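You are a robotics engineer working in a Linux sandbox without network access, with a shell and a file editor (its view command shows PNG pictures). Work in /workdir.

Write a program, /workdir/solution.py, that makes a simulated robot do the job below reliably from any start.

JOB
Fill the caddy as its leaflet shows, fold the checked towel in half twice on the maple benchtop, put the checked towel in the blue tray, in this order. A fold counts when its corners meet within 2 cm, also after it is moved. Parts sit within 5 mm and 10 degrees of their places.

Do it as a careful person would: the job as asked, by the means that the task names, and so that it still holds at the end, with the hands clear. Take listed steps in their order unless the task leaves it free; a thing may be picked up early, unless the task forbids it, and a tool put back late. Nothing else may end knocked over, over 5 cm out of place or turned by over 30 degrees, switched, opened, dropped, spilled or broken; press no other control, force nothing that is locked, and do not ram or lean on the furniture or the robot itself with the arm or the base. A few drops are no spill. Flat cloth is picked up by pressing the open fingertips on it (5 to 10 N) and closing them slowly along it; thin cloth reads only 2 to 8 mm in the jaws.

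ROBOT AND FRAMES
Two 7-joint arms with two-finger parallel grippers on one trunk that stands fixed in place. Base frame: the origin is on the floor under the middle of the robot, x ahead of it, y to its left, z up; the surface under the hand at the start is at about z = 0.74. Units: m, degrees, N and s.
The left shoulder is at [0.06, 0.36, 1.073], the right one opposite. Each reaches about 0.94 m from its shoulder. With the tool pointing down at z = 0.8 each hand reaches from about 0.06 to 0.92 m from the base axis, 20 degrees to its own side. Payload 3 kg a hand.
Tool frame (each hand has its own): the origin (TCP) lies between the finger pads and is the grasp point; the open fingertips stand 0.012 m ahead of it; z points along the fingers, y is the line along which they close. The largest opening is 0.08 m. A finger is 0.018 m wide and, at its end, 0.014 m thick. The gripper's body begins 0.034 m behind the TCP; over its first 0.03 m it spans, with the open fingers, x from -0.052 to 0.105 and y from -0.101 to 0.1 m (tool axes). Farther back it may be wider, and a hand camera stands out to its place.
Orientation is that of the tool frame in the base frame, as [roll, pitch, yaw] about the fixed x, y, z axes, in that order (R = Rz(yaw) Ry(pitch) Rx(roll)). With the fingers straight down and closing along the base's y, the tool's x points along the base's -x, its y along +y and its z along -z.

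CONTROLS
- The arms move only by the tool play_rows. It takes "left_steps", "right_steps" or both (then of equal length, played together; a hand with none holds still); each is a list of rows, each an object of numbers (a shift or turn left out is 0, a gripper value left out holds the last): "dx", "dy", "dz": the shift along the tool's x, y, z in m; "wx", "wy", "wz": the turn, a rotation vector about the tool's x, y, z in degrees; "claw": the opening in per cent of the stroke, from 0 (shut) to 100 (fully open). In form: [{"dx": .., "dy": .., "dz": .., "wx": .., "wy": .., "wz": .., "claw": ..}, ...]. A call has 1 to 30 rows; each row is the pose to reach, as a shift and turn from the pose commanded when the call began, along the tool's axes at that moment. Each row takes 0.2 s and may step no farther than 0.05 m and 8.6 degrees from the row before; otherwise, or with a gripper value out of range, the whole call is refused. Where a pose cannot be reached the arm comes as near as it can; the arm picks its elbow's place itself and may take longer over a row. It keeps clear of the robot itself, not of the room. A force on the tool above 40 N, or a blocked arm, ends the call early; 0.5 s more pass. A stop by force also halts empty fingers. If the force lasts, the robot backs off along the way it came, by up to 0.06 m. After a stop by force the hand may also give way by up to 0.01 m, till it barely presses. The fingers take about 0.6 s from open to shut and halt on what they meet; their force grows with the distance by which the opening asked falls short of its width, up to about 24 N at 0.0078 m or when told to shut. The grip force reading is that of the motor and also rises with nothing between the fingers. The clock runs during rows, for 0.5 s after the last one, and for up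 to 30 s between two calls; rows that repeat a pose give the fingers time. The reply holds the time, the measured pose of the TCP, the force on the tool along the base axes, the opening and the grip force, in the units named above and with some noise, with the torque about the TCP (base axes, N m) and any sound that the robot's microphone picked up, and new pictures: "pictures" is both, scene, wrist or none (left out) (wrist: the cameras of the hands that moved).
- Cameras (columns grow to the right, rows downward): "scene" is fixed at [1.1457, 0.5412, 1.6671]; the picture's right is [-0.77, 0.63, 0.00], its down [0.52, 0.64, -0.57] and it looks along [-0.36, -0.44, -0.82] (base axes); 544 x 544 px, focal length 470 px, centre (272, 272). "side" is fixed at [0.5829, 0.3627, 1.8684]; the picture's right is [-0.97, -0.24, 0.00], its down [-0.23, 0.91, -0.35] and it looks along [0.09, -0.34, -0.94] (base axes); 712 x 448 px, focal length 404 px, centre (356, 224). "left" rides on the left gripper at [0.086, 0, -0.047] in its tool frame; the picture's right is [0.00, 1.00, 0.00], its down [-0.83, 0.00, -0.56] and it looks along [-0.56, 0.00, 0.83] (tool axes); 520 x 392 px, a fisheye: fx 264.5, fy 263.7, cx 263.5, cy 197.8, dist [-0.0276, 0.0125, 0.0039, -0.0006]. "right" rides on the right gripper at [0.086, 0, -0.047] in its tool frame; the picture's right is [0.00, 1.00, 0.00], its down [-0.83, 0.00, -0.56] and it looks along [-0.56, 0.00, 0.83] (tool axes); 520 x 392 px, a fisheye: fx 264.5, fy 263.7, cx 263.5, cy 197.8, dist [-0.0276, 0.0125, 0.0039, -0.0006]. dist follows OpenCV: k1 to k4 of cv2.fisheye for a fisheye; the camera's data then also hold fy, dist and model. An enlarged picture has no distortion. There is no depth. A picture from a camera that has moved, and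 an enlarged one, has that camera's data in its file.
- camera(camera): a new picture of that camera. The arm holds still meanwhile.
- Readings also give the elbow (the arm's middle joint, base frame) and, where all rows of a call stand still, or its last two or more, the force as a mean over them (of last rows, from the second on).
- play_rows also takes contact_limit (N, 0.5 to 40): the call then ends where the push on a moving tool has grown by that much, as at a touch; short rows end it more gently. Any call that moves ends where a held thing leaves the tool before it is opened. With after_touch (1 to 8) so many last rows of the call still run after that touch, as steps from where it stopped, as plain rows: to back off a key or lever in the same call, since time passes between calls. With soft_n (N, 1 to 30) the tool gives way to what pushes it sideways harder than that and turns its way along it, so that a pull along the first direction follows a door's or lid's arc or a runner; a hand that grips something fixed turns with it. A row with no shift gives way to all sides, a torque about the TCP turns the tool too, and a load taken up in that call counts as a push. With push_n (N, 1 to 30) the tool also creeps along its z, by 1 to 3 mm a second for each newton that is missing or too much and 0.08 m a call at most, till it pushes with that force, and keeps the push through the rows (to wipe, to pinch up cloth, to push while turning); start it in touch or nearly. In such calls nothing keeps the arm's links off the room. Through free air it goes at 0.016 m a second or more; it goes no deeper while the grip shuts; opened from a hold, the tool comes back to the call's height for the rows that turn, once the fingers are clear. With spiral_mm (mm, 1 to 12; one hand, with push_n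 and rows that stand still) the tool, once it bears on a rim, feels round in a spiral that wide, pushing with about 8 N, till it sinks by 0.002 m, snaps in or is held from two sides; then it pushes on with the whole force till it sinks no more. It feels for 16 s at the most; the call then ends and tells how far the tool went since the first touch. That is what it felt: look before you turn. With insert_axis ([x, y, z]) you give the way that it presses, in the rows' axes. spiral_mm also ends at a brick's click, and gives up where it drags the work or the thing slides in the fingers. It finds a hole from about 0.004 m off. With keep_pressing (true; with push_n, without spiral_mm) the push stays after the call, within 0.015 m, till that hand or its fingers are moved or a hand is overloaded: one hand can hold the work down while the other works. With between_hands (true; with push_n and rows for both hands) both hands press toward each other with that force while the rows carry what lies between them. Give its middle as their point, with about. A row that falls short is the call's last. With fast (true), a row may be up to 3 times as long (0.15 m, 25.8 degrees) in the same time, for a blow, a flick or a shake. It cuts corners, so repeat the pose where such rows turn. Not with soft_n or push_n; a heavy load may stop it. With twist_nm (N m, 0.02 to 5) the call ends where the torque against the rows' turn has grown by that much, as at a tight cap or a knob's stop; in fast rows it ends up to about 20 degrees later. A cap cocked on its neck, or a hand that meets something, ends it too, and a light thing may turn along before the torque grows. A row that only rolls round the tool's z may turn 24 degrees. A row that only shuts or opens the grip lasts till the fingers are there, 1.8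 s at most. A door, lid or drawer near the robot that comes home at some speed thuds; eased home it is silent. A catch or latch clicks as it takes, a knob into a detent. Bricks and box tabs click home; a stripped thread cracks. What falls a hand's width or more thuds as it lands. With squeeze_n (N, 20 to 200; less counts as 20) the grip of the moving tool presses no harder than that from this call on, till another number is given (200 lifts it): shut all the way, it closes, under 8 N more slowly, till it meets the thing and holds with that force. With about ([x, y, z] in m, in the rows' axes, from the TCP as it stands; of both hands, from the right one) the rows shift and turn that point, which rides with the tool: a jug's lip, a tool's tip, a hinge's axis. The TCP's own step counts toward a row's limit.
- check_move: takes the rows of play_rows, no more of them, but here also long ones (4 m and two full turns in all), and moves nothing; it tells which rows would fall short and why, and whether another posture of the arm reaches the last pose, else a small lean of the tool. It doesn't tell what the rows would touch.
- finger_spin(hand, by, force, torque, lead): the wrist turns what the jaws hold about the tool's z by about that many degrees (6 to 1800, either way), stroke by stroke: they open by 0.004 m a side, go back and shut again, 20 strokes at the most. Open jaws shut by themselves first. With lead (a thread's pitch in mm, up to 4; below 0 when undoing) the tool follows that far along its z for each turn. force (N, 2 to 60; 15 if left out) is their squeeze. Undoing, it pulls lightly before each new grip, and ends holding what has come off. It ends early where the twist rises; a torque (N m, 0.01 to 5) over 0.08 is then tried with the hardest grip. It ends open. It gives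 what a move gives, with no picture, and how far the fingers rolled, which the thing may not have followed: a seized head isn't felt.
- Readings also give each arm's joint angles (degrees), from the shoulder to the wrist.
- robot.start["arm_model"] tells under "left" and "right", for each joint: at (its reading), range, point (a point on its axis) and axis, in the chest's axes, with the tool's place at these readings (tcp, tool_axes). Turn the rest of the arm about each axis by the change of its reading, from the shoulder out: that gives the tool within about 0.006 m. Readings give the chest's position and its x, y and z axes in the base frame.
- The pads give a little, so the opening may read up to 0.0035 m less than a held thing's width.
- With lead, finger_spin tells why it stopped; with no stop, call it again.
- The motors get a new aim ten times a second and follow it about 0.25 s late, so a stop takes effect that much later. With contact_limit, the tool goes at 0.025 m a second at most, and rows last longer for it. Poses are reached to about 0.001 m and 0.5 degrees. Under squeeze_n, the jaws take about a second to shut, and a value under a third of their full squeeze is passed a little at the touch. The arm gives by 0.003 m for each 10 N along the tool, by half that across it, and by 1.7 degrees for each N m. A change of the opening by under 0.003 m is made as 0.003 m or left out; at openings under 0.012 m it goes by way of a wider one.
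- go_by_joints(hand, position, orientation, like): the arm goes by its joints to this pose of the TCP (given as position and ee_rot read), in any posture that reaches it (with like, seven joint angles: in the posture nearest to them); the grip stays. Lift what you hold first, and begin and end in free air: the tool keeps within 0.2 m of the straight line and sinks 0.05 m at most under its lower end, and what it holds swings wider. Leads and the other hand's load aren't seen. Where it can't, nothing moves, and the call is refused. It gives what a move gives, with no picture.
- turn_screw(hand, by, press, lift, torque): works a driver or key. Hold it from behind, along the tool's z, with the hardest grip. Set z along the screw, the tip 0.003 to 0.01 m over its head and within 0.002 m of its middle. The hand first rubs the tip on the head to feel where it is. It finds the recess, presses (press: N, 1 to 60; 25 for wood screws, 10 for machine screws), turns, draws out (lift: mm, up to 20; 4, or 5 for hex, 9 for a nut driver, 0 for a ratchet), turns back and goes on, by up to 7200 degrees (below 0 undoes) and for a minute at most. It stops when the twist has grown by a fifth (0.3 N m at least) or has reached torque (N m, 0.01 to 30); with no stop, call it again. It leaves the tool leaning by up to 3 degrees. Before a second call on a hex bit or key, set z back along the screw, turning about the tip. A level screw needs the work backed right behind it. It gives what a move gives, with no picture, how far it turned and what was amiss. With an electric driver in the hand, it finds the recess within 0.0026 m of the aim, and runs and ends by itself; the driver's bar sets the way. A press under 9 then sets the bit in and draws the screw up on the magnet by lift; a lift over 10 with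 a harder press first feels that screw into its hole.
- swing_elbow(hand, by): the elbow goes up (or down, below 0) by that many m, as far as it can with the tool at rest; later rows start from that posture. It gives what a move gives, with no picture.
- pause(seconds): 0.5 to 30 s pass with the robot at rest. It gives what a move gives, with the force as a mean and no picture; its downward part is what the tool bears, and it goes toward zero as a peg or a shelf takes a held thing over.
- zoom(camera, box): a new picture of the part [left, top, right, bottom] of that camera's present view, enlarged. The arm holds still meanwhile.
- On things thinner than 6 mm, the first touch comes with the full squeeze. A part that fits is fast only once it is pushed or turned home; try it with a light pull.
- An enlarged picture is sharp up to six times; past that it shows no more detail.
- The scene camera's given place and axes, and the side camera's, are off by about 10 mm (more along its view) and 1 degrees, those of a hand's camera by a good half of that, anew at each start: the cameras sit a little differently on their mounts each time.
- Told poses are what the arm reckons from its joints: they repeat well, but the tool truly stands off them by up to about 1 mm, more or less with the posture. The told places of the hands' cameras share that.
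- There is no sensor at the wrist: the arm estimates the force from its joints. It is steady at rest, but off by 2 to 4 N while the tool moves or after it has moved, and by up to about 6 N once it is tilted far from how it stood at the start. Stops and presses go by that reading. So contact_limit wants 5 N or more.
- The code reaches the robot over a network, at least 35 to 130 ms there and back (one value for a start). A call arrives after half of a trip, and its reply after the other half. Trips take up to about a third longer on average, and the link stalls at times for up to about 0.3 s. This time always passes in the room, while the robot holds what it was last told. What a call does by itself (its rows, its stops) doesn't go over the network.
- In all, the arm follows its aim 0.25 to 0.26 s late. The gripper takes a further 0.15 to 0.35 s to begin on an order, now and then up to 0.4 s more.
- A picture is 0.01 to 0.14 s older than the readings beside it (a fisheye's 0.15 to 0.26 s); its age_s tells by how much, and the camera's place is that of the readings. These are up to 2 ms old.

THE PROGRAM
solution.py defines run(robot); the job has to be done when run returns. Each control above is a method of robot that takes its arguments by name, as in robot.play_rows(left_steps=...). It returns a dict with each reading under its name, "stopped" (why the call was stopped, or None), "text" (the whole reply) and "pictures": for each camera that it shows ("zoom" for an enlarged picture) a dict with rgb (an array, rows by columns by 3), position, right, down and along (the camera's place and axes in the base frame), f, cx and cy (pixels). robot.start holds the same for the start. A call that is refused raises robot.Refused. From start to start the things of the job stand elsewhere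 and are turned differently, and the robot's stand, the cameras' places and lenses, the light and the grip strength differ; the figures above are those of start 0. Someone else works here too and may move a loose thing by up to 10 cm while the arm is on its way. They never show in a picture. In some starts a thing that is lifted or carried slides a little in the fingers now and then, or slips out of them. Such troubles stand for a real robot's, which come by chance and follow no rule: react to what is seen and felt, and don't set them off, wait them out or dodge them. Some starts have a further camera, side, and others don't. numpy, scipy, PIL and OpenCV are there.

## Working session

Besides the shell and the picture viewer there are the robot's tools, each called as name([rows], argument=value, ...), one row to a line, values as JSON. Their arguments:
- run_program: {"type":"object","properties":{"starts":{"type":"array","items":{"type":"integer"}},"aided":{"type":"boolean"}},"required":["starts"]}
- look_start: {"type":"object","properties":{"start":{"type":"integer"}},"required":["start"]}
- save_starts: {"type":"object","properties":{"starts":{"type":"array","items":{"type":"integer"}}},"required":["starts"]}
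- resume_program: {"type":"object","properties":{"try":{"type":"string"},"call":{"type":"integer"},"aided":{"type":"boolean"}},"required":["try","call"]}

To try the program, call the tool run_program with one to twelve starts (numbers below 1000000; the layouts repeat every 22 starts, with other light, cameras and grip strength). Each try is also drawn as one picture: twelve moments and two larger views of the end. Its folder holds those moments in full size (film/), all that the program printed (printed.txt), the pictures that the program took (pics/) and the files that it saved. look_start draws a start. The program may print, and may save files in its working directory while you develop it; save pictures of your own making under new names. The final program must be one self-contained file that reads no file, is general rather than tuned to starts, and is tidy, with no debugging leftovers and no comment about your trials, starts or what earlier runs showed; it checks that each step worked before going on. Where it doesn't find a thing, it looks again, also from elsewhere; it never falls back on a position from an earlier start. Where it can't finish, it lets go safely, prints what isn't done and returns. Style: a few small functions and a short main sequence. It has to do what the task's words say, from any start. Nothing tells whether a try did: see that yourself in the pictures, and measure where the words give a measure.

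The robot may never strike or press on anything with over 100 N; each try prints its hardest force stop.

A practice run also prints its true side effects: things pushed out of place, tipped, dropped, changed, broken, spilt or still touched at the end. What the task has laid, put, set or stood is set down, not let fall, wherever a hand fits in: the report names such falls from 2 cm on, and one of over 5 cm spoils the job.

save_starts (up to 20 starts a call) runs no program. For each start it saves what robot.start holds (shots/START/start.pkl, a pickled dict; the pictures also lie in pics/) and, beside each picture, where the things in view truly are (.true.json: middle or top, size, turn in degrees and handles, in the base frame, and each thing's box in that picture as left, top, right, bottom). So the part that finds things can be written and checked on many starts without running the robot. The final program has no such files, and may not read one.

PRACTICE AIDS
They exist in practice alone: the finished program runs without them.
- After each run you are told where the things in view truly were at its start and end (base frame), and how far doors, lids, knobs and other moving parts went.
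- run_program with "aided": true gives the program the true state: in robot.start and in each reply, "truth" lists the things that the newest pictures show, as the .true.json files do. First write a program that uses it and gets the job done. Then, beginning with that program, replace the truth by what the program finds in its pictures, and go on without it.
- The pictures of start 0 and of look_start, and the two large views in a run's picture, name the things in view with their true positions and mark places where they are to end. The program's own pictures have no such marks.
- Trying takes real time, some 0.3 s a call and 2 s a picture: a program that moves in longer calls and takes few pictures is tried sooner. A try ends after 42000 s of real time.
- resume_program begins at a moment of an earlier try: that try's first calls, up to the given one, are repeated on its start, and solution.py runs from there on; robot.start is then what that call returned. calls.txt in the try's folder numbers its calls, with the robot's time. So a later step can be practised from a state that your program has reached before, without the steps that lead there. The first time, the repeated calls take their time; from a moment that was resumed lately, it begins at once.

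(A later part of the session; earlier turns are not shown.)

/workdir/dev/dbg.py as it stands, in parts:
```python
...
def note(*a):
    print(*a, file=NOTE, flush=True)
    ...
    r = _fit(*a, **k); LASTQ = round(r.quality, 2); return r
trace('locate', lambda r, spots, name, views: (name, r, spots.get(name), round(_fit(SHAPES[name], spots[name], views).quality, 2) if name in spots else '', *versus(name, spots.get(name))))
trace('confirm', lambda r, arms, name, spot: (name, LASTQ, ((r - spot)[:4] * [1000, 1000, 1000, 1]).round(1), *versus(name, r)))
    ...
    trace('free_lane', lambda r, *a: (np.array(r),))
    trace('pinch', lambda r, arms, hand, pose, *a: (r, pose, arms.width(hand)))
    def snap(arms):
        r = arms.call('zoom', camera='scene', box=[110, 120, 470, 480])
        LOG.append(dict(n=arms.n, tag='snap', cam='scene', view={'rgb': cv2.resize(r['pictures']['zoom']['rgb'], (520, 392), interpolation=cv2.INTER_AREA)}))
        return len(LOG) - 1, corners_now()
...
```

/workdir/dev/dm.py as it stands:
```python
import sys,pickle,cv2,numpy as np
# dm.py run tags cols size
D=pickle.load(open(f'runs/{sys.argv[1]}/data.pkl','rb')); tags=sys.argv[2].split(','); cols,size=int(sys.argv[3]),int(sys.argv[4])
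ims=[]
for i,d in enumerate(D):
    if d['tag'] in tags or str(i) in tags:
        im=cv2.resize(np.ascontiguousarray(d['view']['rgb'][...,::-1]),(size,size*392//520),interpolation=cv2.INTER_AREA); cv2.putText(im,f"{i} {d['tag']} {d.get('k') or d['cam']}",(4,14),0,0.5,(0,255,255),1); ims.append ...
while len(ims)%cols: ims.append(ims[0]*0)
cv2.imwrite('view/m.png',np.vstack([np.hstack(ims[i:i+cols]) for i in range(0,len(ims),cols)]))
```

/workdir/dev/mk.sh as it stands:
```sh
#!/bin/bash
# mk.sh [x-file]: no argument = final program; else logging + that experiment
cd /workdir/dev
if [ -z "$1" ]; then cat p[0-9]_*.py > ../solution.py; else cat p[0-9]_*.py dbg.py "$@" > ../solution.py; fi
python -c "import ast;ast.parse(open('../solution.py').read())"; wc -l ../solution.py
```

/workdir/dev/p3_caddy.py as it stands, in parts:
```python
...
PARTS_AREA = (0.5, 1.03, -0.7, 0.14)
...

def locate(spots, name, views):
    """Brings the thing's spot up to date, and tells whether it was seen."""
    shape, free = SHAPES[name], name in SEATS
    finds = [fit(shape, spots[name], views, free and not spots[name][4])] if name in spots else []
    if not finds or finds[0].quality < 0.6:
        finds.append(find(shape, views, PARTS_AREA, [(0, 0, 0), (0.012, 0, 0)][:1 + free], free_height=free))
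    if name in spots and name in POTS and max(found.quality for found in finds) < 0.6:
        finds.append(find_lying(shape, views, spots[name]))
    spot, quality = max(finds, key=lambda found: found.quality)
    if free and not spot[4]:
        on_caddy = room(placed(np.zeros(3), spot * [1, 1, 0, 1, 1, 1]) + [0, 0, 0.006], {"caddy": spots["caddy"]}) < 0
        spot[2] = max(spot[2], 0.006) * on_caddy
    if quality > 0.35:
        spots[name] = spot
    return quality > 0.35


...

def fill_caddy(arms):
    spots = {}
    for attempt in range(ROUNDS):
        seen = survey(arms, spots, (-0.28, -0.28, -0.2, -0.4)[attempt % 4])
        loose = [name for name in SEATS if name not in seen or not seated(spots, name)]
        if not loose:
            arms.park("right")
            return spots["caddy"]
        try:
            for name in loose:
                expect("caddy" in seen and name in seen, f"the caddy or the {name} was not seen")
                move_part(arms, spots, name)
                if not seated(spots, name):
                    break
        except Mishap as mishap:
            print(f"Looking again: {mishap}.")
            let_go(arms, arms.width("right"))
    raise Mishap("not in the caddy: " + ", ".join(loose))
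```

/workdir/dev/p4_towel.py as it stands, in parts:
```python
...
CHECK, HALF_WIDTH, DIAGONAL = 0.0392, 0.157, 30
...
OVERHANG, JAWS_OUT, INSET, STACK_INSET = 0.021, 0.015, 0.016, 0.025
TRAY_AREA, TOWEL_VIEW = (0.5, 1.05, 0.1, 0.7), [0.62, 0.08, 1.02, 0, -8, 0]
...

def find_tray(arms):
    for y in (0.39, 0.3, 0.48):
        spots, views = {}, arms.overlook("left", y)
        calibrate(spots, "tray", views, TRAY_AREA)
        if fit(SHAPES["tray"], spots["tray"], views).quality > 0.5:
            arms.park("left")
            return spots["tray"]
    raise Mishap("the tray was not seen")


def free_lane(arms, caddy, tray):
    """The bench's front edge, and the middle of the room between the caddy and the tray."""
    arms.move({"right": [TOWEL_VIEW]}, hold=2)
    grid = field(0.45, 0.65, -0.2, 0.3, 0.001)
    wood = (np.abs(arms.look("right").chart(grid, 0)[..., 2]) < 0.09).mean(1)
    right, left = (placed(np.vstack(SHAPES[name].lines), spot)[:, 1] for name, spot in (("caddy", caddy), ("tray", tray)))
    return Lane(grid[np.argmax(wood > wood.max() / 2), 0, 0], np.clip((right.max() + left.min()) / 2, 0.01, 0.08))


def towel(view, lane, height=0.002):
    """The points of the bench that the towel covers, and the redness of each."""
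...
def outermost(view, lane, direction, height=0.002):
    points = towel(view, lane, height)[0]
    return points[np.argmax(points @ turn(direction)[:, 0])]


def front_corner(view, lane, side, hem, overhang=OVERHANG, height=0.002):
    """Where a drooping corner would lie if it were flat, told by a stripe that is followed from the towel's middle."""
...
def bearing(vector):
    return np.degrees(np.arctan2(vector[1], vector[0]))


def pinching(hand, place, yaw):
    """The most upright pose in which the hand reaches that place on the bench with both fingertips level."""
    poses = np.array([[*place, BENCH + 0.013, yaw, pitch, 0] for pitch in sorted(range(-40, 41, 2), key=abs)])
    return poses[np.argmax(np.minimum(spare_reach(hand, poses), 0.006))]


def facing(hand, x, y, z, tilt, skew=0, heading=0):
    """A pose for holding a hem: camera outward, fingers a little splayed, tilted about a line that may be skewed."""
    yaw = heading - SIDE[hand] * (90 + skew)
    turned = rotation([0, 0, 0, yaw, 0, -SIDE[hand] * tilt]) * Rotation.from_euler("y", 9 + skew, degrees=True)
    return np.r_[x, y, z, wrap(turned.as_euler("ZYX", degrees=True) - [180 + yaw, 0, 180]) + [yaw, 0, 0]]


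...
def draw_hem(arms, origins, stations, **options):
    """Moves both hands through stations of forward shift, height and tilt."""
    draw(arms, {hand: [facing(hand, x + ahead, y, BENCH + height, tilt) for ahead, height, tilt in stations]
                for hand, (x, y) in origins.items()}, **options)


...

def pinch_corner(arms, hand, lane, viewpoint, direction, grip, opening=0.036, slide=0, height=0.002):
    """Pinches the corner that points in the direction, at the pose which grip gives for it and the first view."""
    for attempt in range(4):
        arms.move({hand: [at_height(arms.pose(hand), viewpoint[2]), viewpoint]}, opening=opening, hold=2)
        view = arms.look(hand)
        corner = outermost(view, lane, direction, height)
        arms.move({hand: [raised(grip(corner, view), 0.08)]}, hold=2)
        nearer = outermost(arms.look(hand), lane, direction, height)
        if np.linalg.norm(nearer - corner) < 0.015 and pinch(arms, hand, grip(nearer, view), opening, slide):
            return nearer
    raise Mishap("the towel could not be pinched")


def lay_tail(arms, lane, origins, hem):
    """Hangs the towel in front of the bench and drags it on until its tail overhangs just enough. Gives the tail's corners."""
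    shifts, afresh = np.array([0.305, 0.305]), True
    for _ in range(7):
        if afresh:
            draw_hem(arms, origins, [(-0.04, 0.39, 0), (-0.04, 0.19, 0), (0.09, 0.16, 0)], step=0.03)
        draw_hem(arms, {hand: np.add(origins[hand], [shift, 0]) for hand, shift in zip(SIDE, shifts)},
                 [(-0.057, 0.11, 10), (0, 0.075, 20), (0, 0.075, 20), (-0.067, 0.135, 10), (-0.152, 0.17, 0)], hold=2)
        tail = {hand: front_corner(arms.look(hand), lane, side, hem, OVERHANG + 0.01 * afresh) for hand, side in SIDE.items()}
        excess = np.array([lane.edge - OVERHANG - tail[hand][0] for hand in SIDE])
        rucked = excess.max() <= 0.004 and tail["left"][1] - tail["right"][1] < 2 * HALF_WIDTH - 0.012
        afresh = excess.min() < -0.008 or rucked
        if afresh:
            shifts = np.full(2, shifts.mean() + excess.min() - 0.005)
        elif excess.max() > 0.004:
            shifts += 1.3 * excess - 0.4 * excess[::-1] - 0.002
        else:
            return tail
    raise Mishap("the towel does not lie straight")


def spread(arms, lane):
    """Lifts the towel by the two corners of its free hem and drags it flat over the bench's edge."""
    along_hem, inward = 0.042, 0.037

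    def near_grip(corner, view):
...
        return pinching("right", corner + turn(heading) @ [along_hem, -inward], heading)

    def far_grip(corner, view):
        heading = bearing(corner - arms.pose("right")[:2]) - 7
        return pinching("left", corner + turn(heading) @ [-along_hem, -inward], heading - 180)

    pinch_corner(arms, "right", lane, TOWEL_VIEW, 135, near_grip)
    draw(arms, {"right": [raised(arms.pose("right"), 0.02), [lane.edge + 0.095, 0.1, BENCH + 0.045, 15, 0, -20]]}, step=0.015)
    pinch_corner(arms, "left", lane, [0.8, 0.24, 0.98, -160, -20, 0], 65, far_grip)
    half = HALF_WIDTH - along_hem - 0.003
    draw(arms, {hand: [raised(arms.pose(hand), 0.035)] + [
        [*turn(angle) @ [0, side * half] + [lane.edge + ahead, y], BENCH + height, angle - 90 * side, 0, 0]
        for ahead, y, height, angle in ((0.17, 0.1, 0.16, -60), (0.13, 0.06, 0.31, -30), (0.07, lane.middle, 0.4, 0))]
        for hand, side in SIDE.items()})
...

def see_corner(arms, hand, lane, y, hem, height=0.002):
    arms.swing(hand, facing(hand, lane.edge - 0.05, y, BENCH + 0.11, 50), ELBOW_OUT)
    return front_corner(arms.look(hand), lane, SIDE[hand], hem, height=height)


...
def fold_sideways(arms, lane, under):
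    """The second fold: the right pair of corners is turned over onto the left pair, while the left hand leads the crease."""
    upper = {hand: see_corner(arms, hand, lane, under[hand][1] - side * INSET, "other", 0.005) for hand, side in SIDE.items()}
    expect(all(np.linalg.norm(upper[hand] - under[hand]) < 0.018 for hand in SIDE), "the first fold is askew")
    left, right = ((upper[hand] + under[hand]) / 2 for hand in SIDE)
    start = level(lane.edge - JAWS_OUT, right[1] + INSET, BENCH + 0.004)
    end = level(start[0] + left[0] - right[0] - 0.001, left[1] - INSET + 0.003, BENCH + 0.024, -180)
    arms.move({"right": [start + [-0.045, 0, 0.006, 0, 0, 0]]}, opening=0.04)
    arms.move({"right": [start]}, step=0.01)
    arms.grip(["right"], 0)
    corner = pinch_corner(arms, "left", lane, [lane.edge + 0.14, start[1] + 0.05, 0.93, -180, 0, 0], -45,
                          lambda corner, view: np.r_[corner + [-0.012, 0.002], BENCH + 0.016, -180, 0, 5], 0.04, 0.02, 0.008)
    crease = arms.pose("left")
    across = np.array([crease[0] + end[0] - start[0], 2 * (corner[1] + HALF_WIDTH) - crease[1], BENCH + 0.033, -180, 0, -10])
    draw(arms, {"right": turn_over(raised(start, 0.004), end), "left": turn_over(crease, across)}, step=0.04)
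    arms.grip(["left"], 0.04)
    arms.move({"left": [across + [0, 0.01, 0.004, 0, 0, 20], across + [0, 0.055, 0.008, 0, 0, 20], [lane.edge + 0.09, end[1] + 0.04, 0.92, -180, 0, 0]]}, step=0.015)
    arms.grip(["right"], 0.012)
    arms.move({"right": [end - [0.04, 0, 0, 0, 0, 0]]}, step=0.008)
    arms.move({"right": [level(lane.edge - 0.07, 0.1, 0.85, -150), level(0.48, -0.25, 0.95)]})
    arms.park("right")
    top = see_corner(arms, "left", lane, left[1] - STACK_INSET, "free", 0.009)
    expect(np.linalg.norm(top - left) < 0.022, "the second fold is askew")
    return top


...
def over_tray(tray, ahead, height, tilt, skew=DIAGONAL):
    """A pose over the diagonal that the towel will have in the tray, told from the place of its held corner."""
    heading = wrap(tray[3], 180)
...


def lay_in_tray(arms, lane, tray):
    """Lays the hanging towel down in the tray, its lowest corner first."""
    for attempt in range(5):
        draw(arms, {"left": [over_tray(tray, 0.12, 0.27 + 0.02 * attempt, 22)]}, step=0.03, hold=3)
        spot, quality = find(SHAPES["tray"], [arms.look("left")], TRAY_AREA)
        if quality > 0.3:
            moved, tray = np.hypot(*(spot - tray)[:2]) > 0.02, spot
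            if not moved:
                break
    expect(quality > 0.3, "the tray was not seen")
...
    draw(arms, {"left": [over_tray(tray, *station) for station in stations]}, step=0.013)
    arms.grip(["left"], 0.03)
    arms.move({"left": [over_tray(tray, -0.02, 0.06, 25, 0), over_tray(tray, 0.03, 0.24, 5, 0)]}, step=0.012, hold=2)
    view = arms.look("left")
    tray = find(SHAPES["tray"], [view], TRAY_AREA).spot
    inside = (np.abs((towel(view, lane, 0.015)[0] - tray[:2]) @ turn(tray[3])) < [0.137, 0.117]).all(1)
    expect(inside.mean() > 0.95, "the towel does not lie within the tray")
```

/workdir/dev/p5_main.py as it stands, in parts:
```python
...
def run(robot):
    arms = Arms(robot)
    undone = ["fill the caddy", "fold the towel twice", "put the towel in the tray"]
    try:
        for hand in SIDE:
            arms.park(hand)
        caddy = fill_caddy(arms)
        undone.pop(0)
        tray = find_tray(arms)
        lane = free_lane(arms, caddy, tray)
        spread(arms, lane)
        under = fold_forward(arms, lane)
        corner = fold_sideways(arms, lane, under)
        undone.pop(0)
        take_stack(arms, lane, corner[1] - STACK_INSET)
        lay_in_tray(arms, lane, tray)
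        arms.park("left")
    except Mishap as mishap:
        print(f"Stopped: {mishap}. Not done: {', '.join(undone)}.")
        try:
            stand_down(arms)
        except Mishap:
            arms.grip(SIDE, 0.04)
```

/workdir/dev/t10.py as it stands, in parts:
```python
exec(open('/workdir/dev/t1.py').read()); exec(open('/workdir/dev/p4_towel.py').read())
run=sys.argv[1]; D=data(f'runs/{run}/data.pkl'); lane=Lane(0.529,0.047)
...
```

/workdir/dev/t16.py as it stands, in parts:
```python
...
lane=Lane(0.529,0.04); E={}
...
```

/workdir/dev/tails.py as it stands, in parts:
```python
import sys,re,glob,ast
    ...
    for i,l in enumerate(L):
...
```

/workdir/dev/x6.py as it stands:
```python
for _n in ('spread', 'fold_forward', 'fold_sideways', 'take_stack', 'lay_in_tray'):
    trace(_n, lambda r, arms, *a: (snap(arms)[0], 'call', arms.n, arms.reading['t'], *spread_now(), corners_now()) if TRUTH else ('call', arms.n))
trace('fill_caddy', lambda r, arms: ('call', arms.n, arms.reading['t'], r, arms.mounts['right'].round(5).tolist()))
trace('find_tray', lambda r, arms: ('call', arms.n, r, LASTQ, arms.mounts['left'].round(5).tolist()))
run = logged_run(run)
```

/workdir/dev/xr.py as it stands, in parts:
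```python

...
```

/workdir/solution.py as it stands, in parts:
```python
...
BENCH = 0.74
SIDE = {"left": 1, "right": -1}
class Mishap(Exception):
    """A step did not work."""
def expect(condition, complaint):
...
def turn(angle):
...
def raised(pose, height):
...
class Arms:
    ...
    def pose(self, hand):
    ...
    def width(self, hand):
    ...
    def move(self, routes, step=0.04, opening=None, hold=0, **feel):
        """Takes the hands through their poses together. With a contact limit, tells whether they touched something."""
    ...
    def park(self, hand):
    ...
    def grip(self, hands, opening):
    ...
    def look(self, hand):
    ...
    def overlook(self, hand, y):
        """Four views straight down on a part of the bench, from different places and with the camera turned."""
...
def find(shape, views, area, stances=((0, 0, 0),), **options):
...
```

View /workdir/view/m.png

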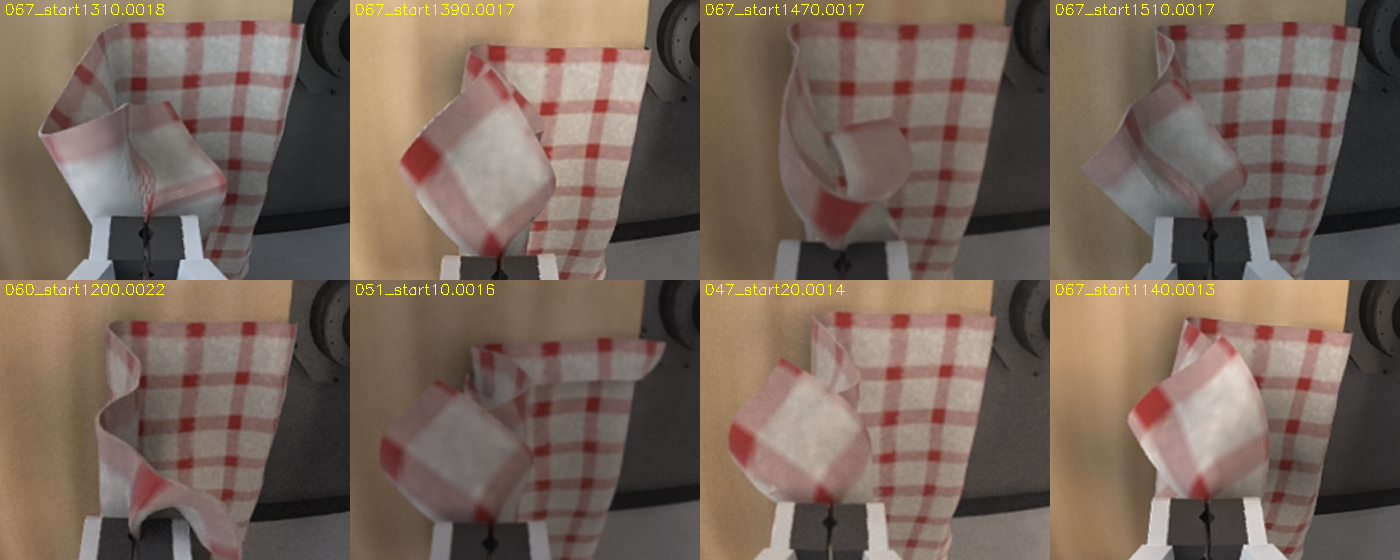

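```bash
cd /workdir; cp dev/p4_towel.py dev/old_p4_067.txt
python - <<'E'
s=open('dev/p4_towel.py').read()
old=s[s.index('def lay_tail('):s.index('def see_corner(')]
new='''def lay_tail(arms, lane, origins, hem):
    """Hangs the towel in front of the bench and drags it on until its tail overhangs just enough. Gives the tail's corners."""
    shifts, afresh = np.array([0.305, 0.305]), True
    for _ in range(9):
        if afresh:
            draw_hem(arms, origins, [(-0.04, 0.39, 0), (-0.04, 0.19, 0), (0.09, 0.16, 0)], step=0.03)
        draw_hem(arms, {hand: np.add(origins[hand], [shift, 0]) for hand, shift in zip(SIDE, shifts)},
                 [(-0.057, 0.11, 10), (0, 0.075, 20), (0, 0.075, 20), (-0.067, 0.13, 10), (-0.142, 0.16, 0)], hold=2)
        tail = {hand: front_corner(arms.look(hand), lane, side, hem, OVERHANG + 0.008 * afresh) for hand, side in SIDE.items()}
        excess = np.array([lane.edge - OVERHANG - tail[hand][0] for hand in SIDE])
        afresh = excess.min() < -0.009
        if afresh:
            shifts += excess - 0.006
        elif excess.max() > 0.004:
            shifts += 1.3 * excess - 0.4 * excess[::-1] - 0.002
        elif tail["left"][1] - tail["right"][1] > 2 * HALF_WIDTH - 0.012:
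            return tail
        else:
            shifts, afresh = shifts - 0.004, True
    raise Mishap("the towel does not lie straight")


def spread(arms, lane):
    """Lifts the towel by its side edges, close to its free hem, and drags it flat over the bench's edge."""
    from_side, from_hem, opening = 0.013, 0.052, 0.05

    def near_grip(corner, view):
        heading = bearing(outermost(view, lane, 72) - corner)
        return pinching("right", corner + turn(heading) @ [from_side, -from_hem], heading)

    def far_grip(corner, view):
        heading = bearing(corner - arms.pose("right")[:2]) - 7
        return pinching("left", corner + turn(heading) @ [-from_side, -from_hem], heading - 180)

    pinch_corner(arms, "right", lane, TOWEL_VIEW, 135, near_grip, opening)
    draw(arms, {"right": [raised(arms.pose("right"), 0.015), [lane.edge + 0.025, 0.135, BENCH + 0.04, 8, 0, -20]]}, step=0.015)
    pinch_corner(arms, "left", lane, [0.8, 0.24, 0.98, -160, -20, 0], 65, far_grip, opening)
    half = HALF_WIDTH - from_side - 0.004
    draw(arms, {hand: [raised(arms.pose(hand), 0.035)] + [
        [*turn(angle) @ [0, side * half] + [lane.edge + ahead, y], BENCH + height, angle - 90 * side, 0, 0]
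        for ahead, y, height, angle in ((0.155, 0.11, 0.16, -60), (0.13, 0.07, 0.31, -30), (0.07, lane.middle, 0.4, 0))]
        for hand, side in SIDE.items()})
    origin = lane.edge - from_hem - opening / 2 + 0.016
    lay_tail(arms, lane, {hand: [origin, lane.middle + side * half] for hand, side in SIDE.items()}, "other")
    origins = {hand: arms.pose(hand)[:2] for hand in SIDE}
    draw_hem(arms, origins, [(0.075, 0.13, 10), (0.13, 0.075, 20), (0.14, 0.04, 20)])
    arms.grip(SIDE, 0.04)
    arms.move({hand: [raised(arms.pose(hand), 0.06)] for hand in SIDE}, step=0.012)
    arms.move({hand: [facing(hand, lane.edge + 0.07, lane.middle + side * 0.14, BENCH + 0.18, 0)] for hand, side in SIDE.items()})


'''
s=s.replace(old,new).replace("direction, grip, opening=0.036, slide=0","direction, grip, opening, slide=0")
old=s[s.index('def lay_in_tray('):]
new='''def tray_stays(arms, spots):
    """Looks at the tray again, and tells whether it is where it was."""
    before = spots["tray"]
    return locate(spots, "tray", [arms.look("left")], TRAY_AREA) and np.hypot(*(spots["tray"] - before)[:2]) < 0.015


def lay_in_tray(arms, lane, spots):
    """Lays the hanging towel down in the tray, its lowest corner first."""
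    stations = [(0.165, 0.25, 35), (0.165, 0.2, 35), (0.1, 0.14, 25), (0.035, 0.07, 25, 15), (0, 0.028, 25, 0)]
    for attempt in range(5):
        draw(arms, {"left": [over_tray(spots["tray"], 0.11, 0.27 + 0.015 * attempt, 22)]}, step=0.03, hold=3)
        if tray_stays(arms, spots):
            way = [over_tray(spots["tray"], *station) for station in stations]
            draw(arms, {"left": way[:-1]}, step=0.013, hold=1)
            if tray_stays(arms, spots):
                break
            draw(arms, {"left": way[::-1][2:]})
    else:
        raise Mishap("the tray was not seen")
    draw(arms, {"left": way[-1:]}, step=0.013)
    arms.grip(["left"], 0.03)
    arms.move({"left": [over_tray(spots["tray"], -0.02, 0.06, 25, 0), over_tray(spots["tray"], 0.03, 0.24, 5, 0)]}, step=0.012, hold=2)
    cloth = (towel(arms.look("left"), lane, 0.012)[0] - spots["tray"][:2]) @ turn(spots["tray"][3])
    expect((np.abs(cloth) < [0.137, 0.117]).all(1).mean() > 0.95, "the towel does not lie within the tray")


'''
s=s.replace(old,new)
s=s.replace('''def find_tray(arms):
    for y in (0.39, 0.3, 0.48):
        spots, views = {}, arms.overlook("left", y)''','''def find_tray(arms, spots):
    for y in (0.39, 0.3, 0.48):
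        views = arms.overlook("left", y)''').replace('''            arms.park("left")
            return spots["tray"]''','''            return arms.park("left")''')
s=s.replace("def free_lane(arms, caddy, tray):","def free_lane(arms, spots):").replace('''spot)[:, 1] for name, spot in (("caddy", caddy), ("tray", tray)))''','''spots[name])[:, 1] for name in ("caddy", "tray"))''')
open('dev/p4_towel.py','w').write(s)
s=open('dev/p3_caddy.py').read()
s=s.replace("def locate(spots, name, views):","def locate(spots, name, views, area=PARTS_AREA):").replace("finds.append(find(shape, views, PARTS_AREA, [","finds.append(find(shape, views, area, [")
s=s.replace('''def fill_caddy(arms):
    spots = {}
''','''def fill_caddy(arms, spots):
''').replace('''            arms.park("right")
            return spots["caddy"]''','''            return arms.park("right")''')
open('dev/p3_caddy.py','w').write(s)
s=open('dev/p5_main.py').read()
s=s.replace("arms = Arms(robot)","arms, spots = Arms(robot), {}").replace("caddy = fill_caddy(arms)","fill_caddy(arms, spots)").replace("tray = find_tray(arms)","find_tray(arms, spots)").replace("free_lane(arms, caddy, tray)","free_lane(arms, spots)").replace("lay_in_tray(arms, lane, tray)","lay_in_tray(arms, lane, spots)")
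open('dev/p5_main.py','w').write(s)
s=open('dev/res.py').read()
s=s.replace("lay_in_tray(arms, lane, tray)","lay_in_tray(arms, lane, dict(tray=tray))"); open('dev/res.py','w').write(s)
s=open('dev/x6.py').read()
s=s.replace("lambda r, arms: ('call', arms.n, arms.reading['t'], r,","lambda r, arms, spots: ('call', arms.n, arms.reading['t'], spots['caddy'],").replace("lambda r, arms: ('call', arms.n, r,","lambda r, arms, spots: ('call', arms.n, spots['tray'],"); open('dev/x6.py','w').write(s)
s=open('dev/dbg.py').read()
s=s.replace("lambda r, spots, name, views: (name","lambda r, spots, name, views, *a: (name").replace("(r, pose, arms.width(hand))","(r, pose, arms.width(hand), arms.pose(hand)[2])"); open('dev/dbg.py','w').write(s)
s=open('dev/x5.py').read()
s=s.replace("fill_caddy(arms)","fill_caddy(arms, {})"); open('dev/x5.py','w').write(s)
E
cat > dev/x12.py <<'E'
_draw = draw
def draw(arms, routes, **k):
    import sys
    _draw(arms, routes, **k); f = sys._getframe(1)
    if 'spread' in (f.f_code.co_name, f.f_back.f_code.co_name, f.f_back.f_back.f_code.co_name): note('   snap', *snap(arms), arms.reading['left_contact_force'], arms.reading['right_contact_force'])
E
python dev/res.py 067_start3 0 x12.py; sed -i 's/if 0 <= 2: corner = .*/return/' solution.py; grep -n 'free_lane' runs/067_start3/note.txt
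```

```text
1042 ../solution.py
   fill_caddy call 105 217.1 [  0.838  -
   find_tray call 114 [0.818 0.377 0.   
102:116 look 36 right ['free_lane', 'run']
103:   free_lane [0.53  0.037]
```

resume_program(try="067_start3", call=116, aided=true)

```text
start 3: the program ran to its end; ended at 346 s after 56 calls; force stops 0; side effects: none; picture: runs/069_start3/film.png
truly, at the start (base frame, m): seasoning caddy middle [0.837, -0.319, 0.753], turned -80.0 degrees; wholegrain mustard pot middle [0.697, -0.28, 0.778], turned -114.0 degrees; cayenne tin middle [0.709, -0.11, 0.779], turned -46.0 degrees; cornstarch shaker middle [0.671, -0.402, 0.783], turned -80.0 degrees; small salt shaker middle [0.681, -0.201, 0.774], turned -84.0 degrees; tablespoon scoop middle [0.606, -0.319, 0.75], turned -92.0 degrees; teaspoon scoop middle [0.603, -0.184, 0.748], turned -118.0 degrees; checked towel middle [0.767, 0.066, 0.745], its own corners [[0.588, 0.21, 0.744], [0.809, 0.107, 0.763], [0.916, -0.11, 0.741], [0.9, 0.207, 0.741]], 65% lying open; maple benchtop top [0.93, 0.0, 0.74], turned -90.0 degrees; linen tray top [0.817, 0.377, 0.744], turned -87.0 degrees; blue tray middle [0.817, 0.377, 0.75], turned -87.0 degrees
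truly, at the end (base frame, m): seasoning caddy middle [0.837, -0.32, 0.753], turned -80.0 degrees; wholegrain mustard pot middle [0.852, -0.226, 0.784], turned -124.0 degrees; cayenne tin middle [0.862, -0.289, 0.785], turned 101.0 degrees; cornstarch shaker middle [0.874, -0.351, 0.789], turned -79.0 degrees; small salt shaker middle [0.885, -0.413, 0.78], turned -84.0 degrees; tablespoon scoop middle [0.788, -0.264, 0.756], turned -80.0 degrees; teaspoon scoop middle [0.81, -0.389, 0.754], turned -79.0 degrees; checked towel middle [0.6, 0.045, 0.741], its own corners [[0.506, -0.119, 0.733], [0.511, -0.114, 0.737], [0.51, 0.203, 0.734], [0.51, 0.193, 0.731]], 51% lying open; maple benchtop top [0.93, 0.0, 0.74], turned -90.0 degrees; linen tray top [0.817, 0.377, 0.744], turned -87.0 degrees; blue tray middle [0.817, 0.377, 0.75], turned -87.0 degrees
real 401 sim 345.8
```

```bash
cd /workdir; grep -vE "look|stopped in row|draw" runs/069_start3/note.txt | cut -c1-170; python dev/dm.py 069_start3 snap,lay_tail,see_corner 5 312
```

```text
   outermost [589. 207.] [[588, 210, 744], [809, 107, 763], [916, -110, 741], [900, 207, 741]]
   outermost [818. 203.] [[588, 210, 744], [809, 107, 763], [916, -110, 741], [900, 207, 741]]
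   outermost [592. 209.] [[588, 210, 744], [809, 107, 763], [916, -110, 741], [900, 207, 741]]
   outermost [818. 203.] [[588, 210, 744], [809, 107, 763], [916, -110, 741], [900, 207, 741]]
7 255.6 ['pinch', 'pinch_corner']  
   pinch True [ 0.604  0.157  0.753 -1.521  0.     0.   ] 0.0105 0.7558
   snap 2 [[532, 148, 741], [769, 132, 748], [909, -96, 741], [820, 261, 741]] [-1.8, -0.2, -0.9] [-1.3, 0.8, -0.1]
   outermost [822. 257.] [[532, 148, 741], [769, 132, 748], [909, -96, 741], [820, 261, 741]]
   outermost [815. 263.] [[532, 148, 741], [769, 132, 748], [909, -95, 741], [819, 261, 741]]
17 275.0 ['pinch', 'pinch_corner']  
   pinch True [   0.82     0.21     0.753 -160.709    0.       0.   ] 0.0024 0.7553
   snap 5 [[598, -125, 1096], [584, -96, 825], [593, 202, 826], [598, 185, 1079]] [1.2, -2.3, 0.0] [-0.5, 1.5, -2.2]
   snap 6 [[550, -127, 859], [377, -106, 741], [379, 205, 741], [553, 189, 842]] [-0.2, -1.8, -0.3] [-1.1, -0.1, -0.9]
   snap 7 [[619, -127, 859], [494, -98, 741], [514, 215, 741], [629, 190, 841]] [1.1, -0.6, -1.1] [1.2, -0.3, -2.3]
   front_corner [513.1 214.8] [[620, -127, 859], [494, -98, 741], [514, 215, 741], [630, 190, 841]]
   front_corner [ 494.3 -100.8] [[619, -127, 859], [494, -98, 741], [514, 215, 741], [629, 190, 841]]
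   snap 10 [[640, -127, 860], [516, -112, 741], [515, 203, 741], [625, 189, 842]] [0.5, -1.0, -0.6] [1.1, -1.6, -1.2]
   front_corner [516.3 202. ] [[640, -127, 860], [516, -112, 741], [515, 203, 741], [624, 189, 842]]
   front_corner [ 516.8 -113.1] [[640, -127, 860], [516, -112, 741], [515, 203, 741], [624, 189, 842]]
   snap 13 [[780, -126, 742], [516, -112, 741], [515, 203, 741], [762, 190, 743]] [-0.6, -1.7, -0.3] [-0.2, -0.7, -1.0]
   spread 14 call 36 306.2 pairs [257, 247, 315, 315, 418, 389] top 0.771 [[773, -126, 741], [516, -112, 741], [515, 203, 741], [762, 189, 746]]
   front_corner [516.1 200.6] [[773, -126, 741], [516, -112, 741], [515, 203, 741], [762, 189, 746]]
   front_corner [ 516.7 -113.8] [[773, -126, 741], [516, -112, 741], [515, 203, 741], [762, 189, 746]]
   front_corner [493.6 192.9] [[494, -122, 741], [695, -113, 897], [694, 204, 897], [495, 191, 741]]
   front_corner [ 495.5 -126.3] [[495, -122, 741], [695, -113, 897], [694, 204, 897], [495, 191, 741]]
   front_corner [507.8 196.4] [[504, -119, 741], [703, -112, 897], [707, 203, 899], [507, 193, 741]]
   front_corner [ 506.8 -122.9] [[504, -119, 741], [703, -112, 897], [707, 203, 899], [507, 193, 741]]
   fold_forward 21 call 56 345.8 pairs [8, 10, 312, 317, 322, 307] top 0.757 [[505, -119, 741], [511, -114, 741], [509, 203, 741], [508, 193, 741]]
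```

View /workdir/view/m.png

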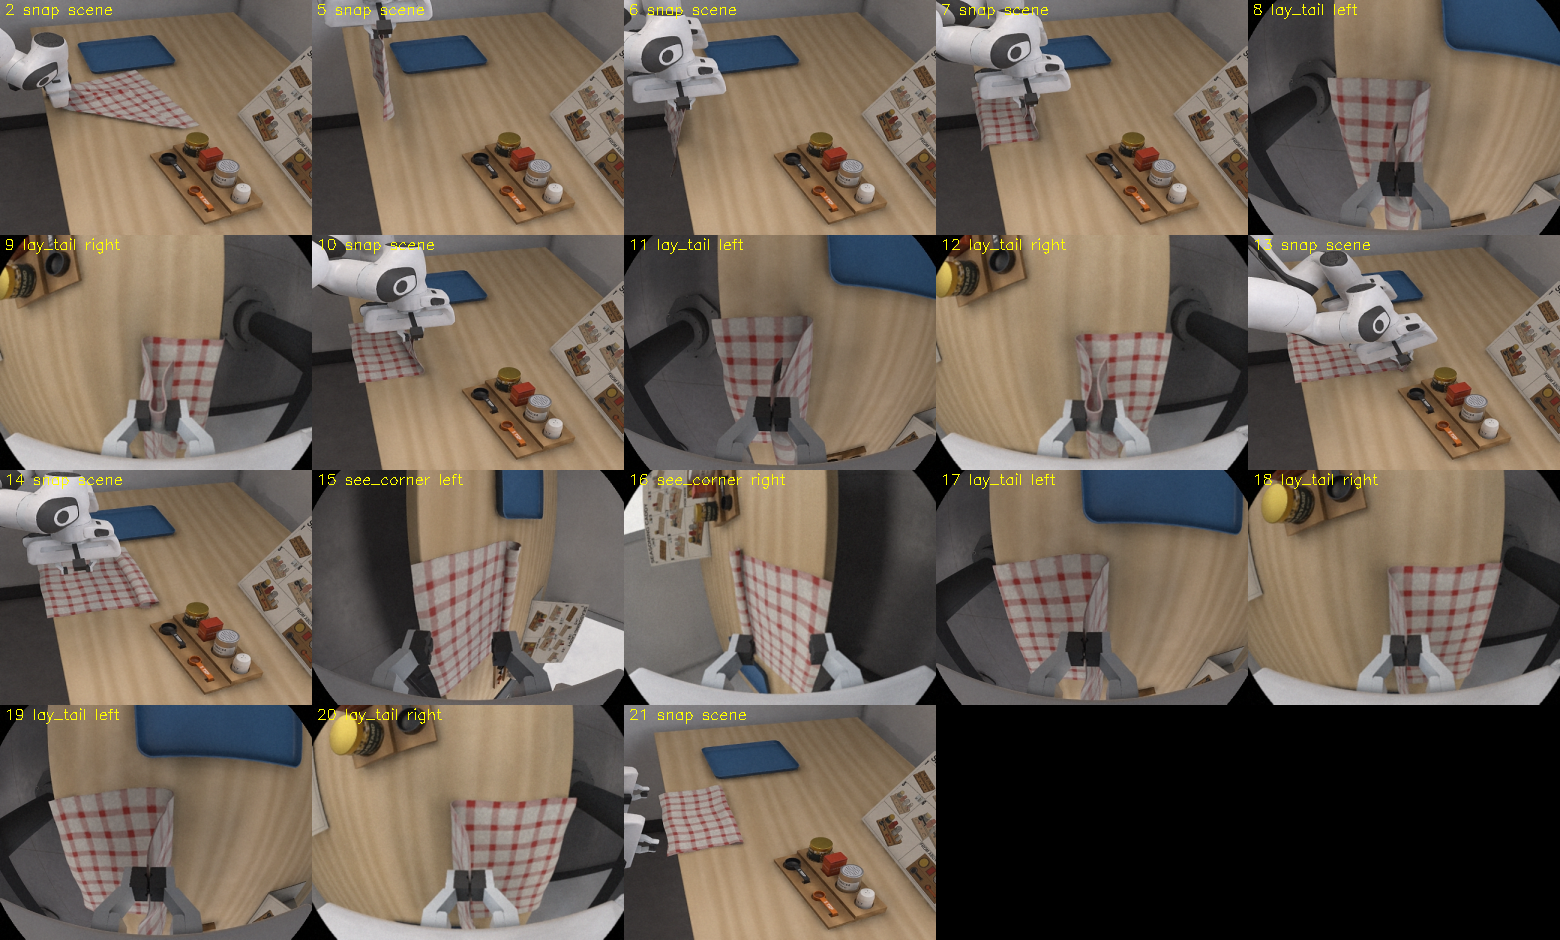

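```bash
cd /workdir
sed -i 's/\[lane.edge + 0.025, 0.135, BENCH + 0.04, 8, 0, -20\]/[lane.edge + 0.068, 0.147, BENCH + 0.035, 3, 0, -22]/' dev/p4_towel.py
python dev/res.py 067_start3 0 x12.py; sed -i 's/if 0 <= 1: under = .*/return/' solution.py; grep -n "lane.edge + 0.068" solution.py | cut -c1-80
```

```text
1042 ../solution.py
   fill_caddy call 105 217.1 [  0.838  -
   find_tray call 114 [0.818 0.377 0.   
778:    draw(arms, {"right": [raised(arms.pose("right"), 0.015), [lane.edge + 0.
```

resume_program(try="067_start3", call=116, aided=true)

```text
start 3: the program ran to its end; ended at 310 s after 36 calls; force stops 0; side effects: none; picture: runs/070_start3/film.png
truly, at the start (base frame, m): seasoning caddy middle [0.837, -0.319, 0.753], turned -80.0 degrees; wholegrain mustard pot middle [0.697, -0.28, 0.778], turned -114.0 degrees; cayenne tin middle [0.709, -0.11, 0.779], turned -46.0 degrees; cornstarch shaker middle [0.671, -0.402, 0.783], turned -80.0 degrees; small salt shaker middle [0.681, -0.201, 0.774], turned -84.0 degrees; tablespoon scoop middle [0.606, -0.319, 0.75], turned -92.0 degrees; teaspoon scoop middle [0.603, -0.184, 0.748], turned -118.0 degrees; checked towel middle [0.767, 0.066, 0.745], its own corners [[0.588, 0.21, 0.744], [0.809, 0.107, 0.763], [0.916, -0.11, 0.741], [0.9, 0.207, 0.741]], 65% lying open; maple benchtop top [0.93, 0.0, 0.74], turned -90.0 degrees; linen tray top [0.817, 0.377, 0.744], turned -87.0 degrees; blue tray middle [0.817, 0.377, 0.75], turned -87.0 degrees
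truly, at the end (base frame, m): seasoning caddy middle [0.837, -0.32, 0.753], turned -80.0 degrees; wholegrain mustard pot middle [0.852, -0.226, 0.784], turned -124.0 degrees; cayenne tin middle [0.862, -0.289, 0.785], turned 101.0 degrees; cornstarch shaker middle [0.874, -0.351, 0.789], turned -79.0 degrees; small salt shaker middle [0.885, -0.413, 0.78], turned -84.0 degrees; tablespoon scoop middle [0.788, -0.264, 0.756], turned -80.0 degrees; teaspoon scoop middle [0.81, -0.389, 0.754], turned -79.0 degrees; checked towel middle [0.686, 0.035, 0.742], its own corners [[0.776, -0.133, 0.742], [0.515, -0.121, 0.737], [0.511, 0.194, 0.737], [0.756, 0.182, 0.743]], 83% lying open; maple benchtop top [0.93, 0.0, 0.74], turned -90.0 degrees; linen tray top [0.817, 0.377, 0.744], turned -87.0 degrees; blue tray middle [0.817, 0.377, 0.75], turned -87.0 degrees
real 226 sim 309.6
```

```bash
cd /workdir; grep -vE "look|stopped in row" runs/070_start3/note.txt | cut -c1-170 | tail -n +5
```

```text
7 254.3 ['pinch', 'pinch_corner']  
   pinch True [ 0.602  0.156  0.753 -1.469  0.     0.   ] 0.0076 0.7566
   draw 257.4 0.0799 0.0076
   snap 2 [[577, 171, 741], [799, 122, 751], [916, -110, 741], [861, 248, 741]] [-1.5, 0.0, -0.4] [0.3, 0.2, -0.3]
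   outermost [862. 247.] [[577, 171, 741], [799, 122, 751], [916, -110, 741], [861, 248, 741]]
   outermost [863. 247.] [[577, 171, 741], [799, 122, 751], [916, -110, 741], [861, 248, 741]]
17 278.3 ['pinch', 'pinch_corner']  
   pinch True [   0.863    0.193    0.753 -166.217  -14.       0.   ] 0.0027 0.7568
   draw 285.4 0.0027 0.0035
   snap 5 [[593, -125, 1096], [591, -106, 825], [599, 200, 828], [606, 176, 1079]] [1.2, -1.0, -2.2] [-1.0, -0.2, -1.3]
   draw 289.7 0.0027 0.0035
   snap 6 [[550, -132, 861], [379, -111, 741], [377, 195, 741], [554, 181, 839]] [-1.2, -0.7, -0.1] [-0.9, -0.8, 1.1]
   draw 295.6 0.0027 0.0035
   snap 7 [[615, -131, 863], [498, -113, 741], [506, 200, 741], [633, 181, 838]] [0.5, -1.1, -1.1] [-0.3, 1.0, 0.1]
   front_corner [506.5 198.9] [[615, -131, 863], [498, -113, 741], [506, 200, 741], [633, 181, 838]]
   front_corner [ 498.6 -116.7] [[615, -131, 863], [498, -113, 741], [506, 200, 741], [635, 181, 838]]
   draw 301.2 0.0027 0.0035
   snap 10 [[625, -130, 864], [515, -121, 741], [509, 194, 741], [630, 182, 838]] [0.0, -1.2, -1.0] [0.6, -1.8, -0.7]
   front_corner [510.9 192.6] [[625, -130, 864], [515, -121, 741], [509, 194, 741], [633, 182, 838]]
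   front_corner [ 515.6 -122.5] [[625, -130, 864], [515, -121, 741], [509, 194, 741], [630, 182, 838]]
   draw 304.6 0.0027 0.0035
   snap 13 [[772, -131, 744], [515, -121, 741], [510, 194, 741], [750, 183, 742]] [-0.8, -2.3, -0.1] [1.2, -0.1, -1.7]
   spread 14 call 36 309.6 pairs [261, 245, 316, 315, 421, 387] top 0.769 [[776, -133, 742], [514, -121, 741], [511, 194, 741], [756, 182, 743]]
```

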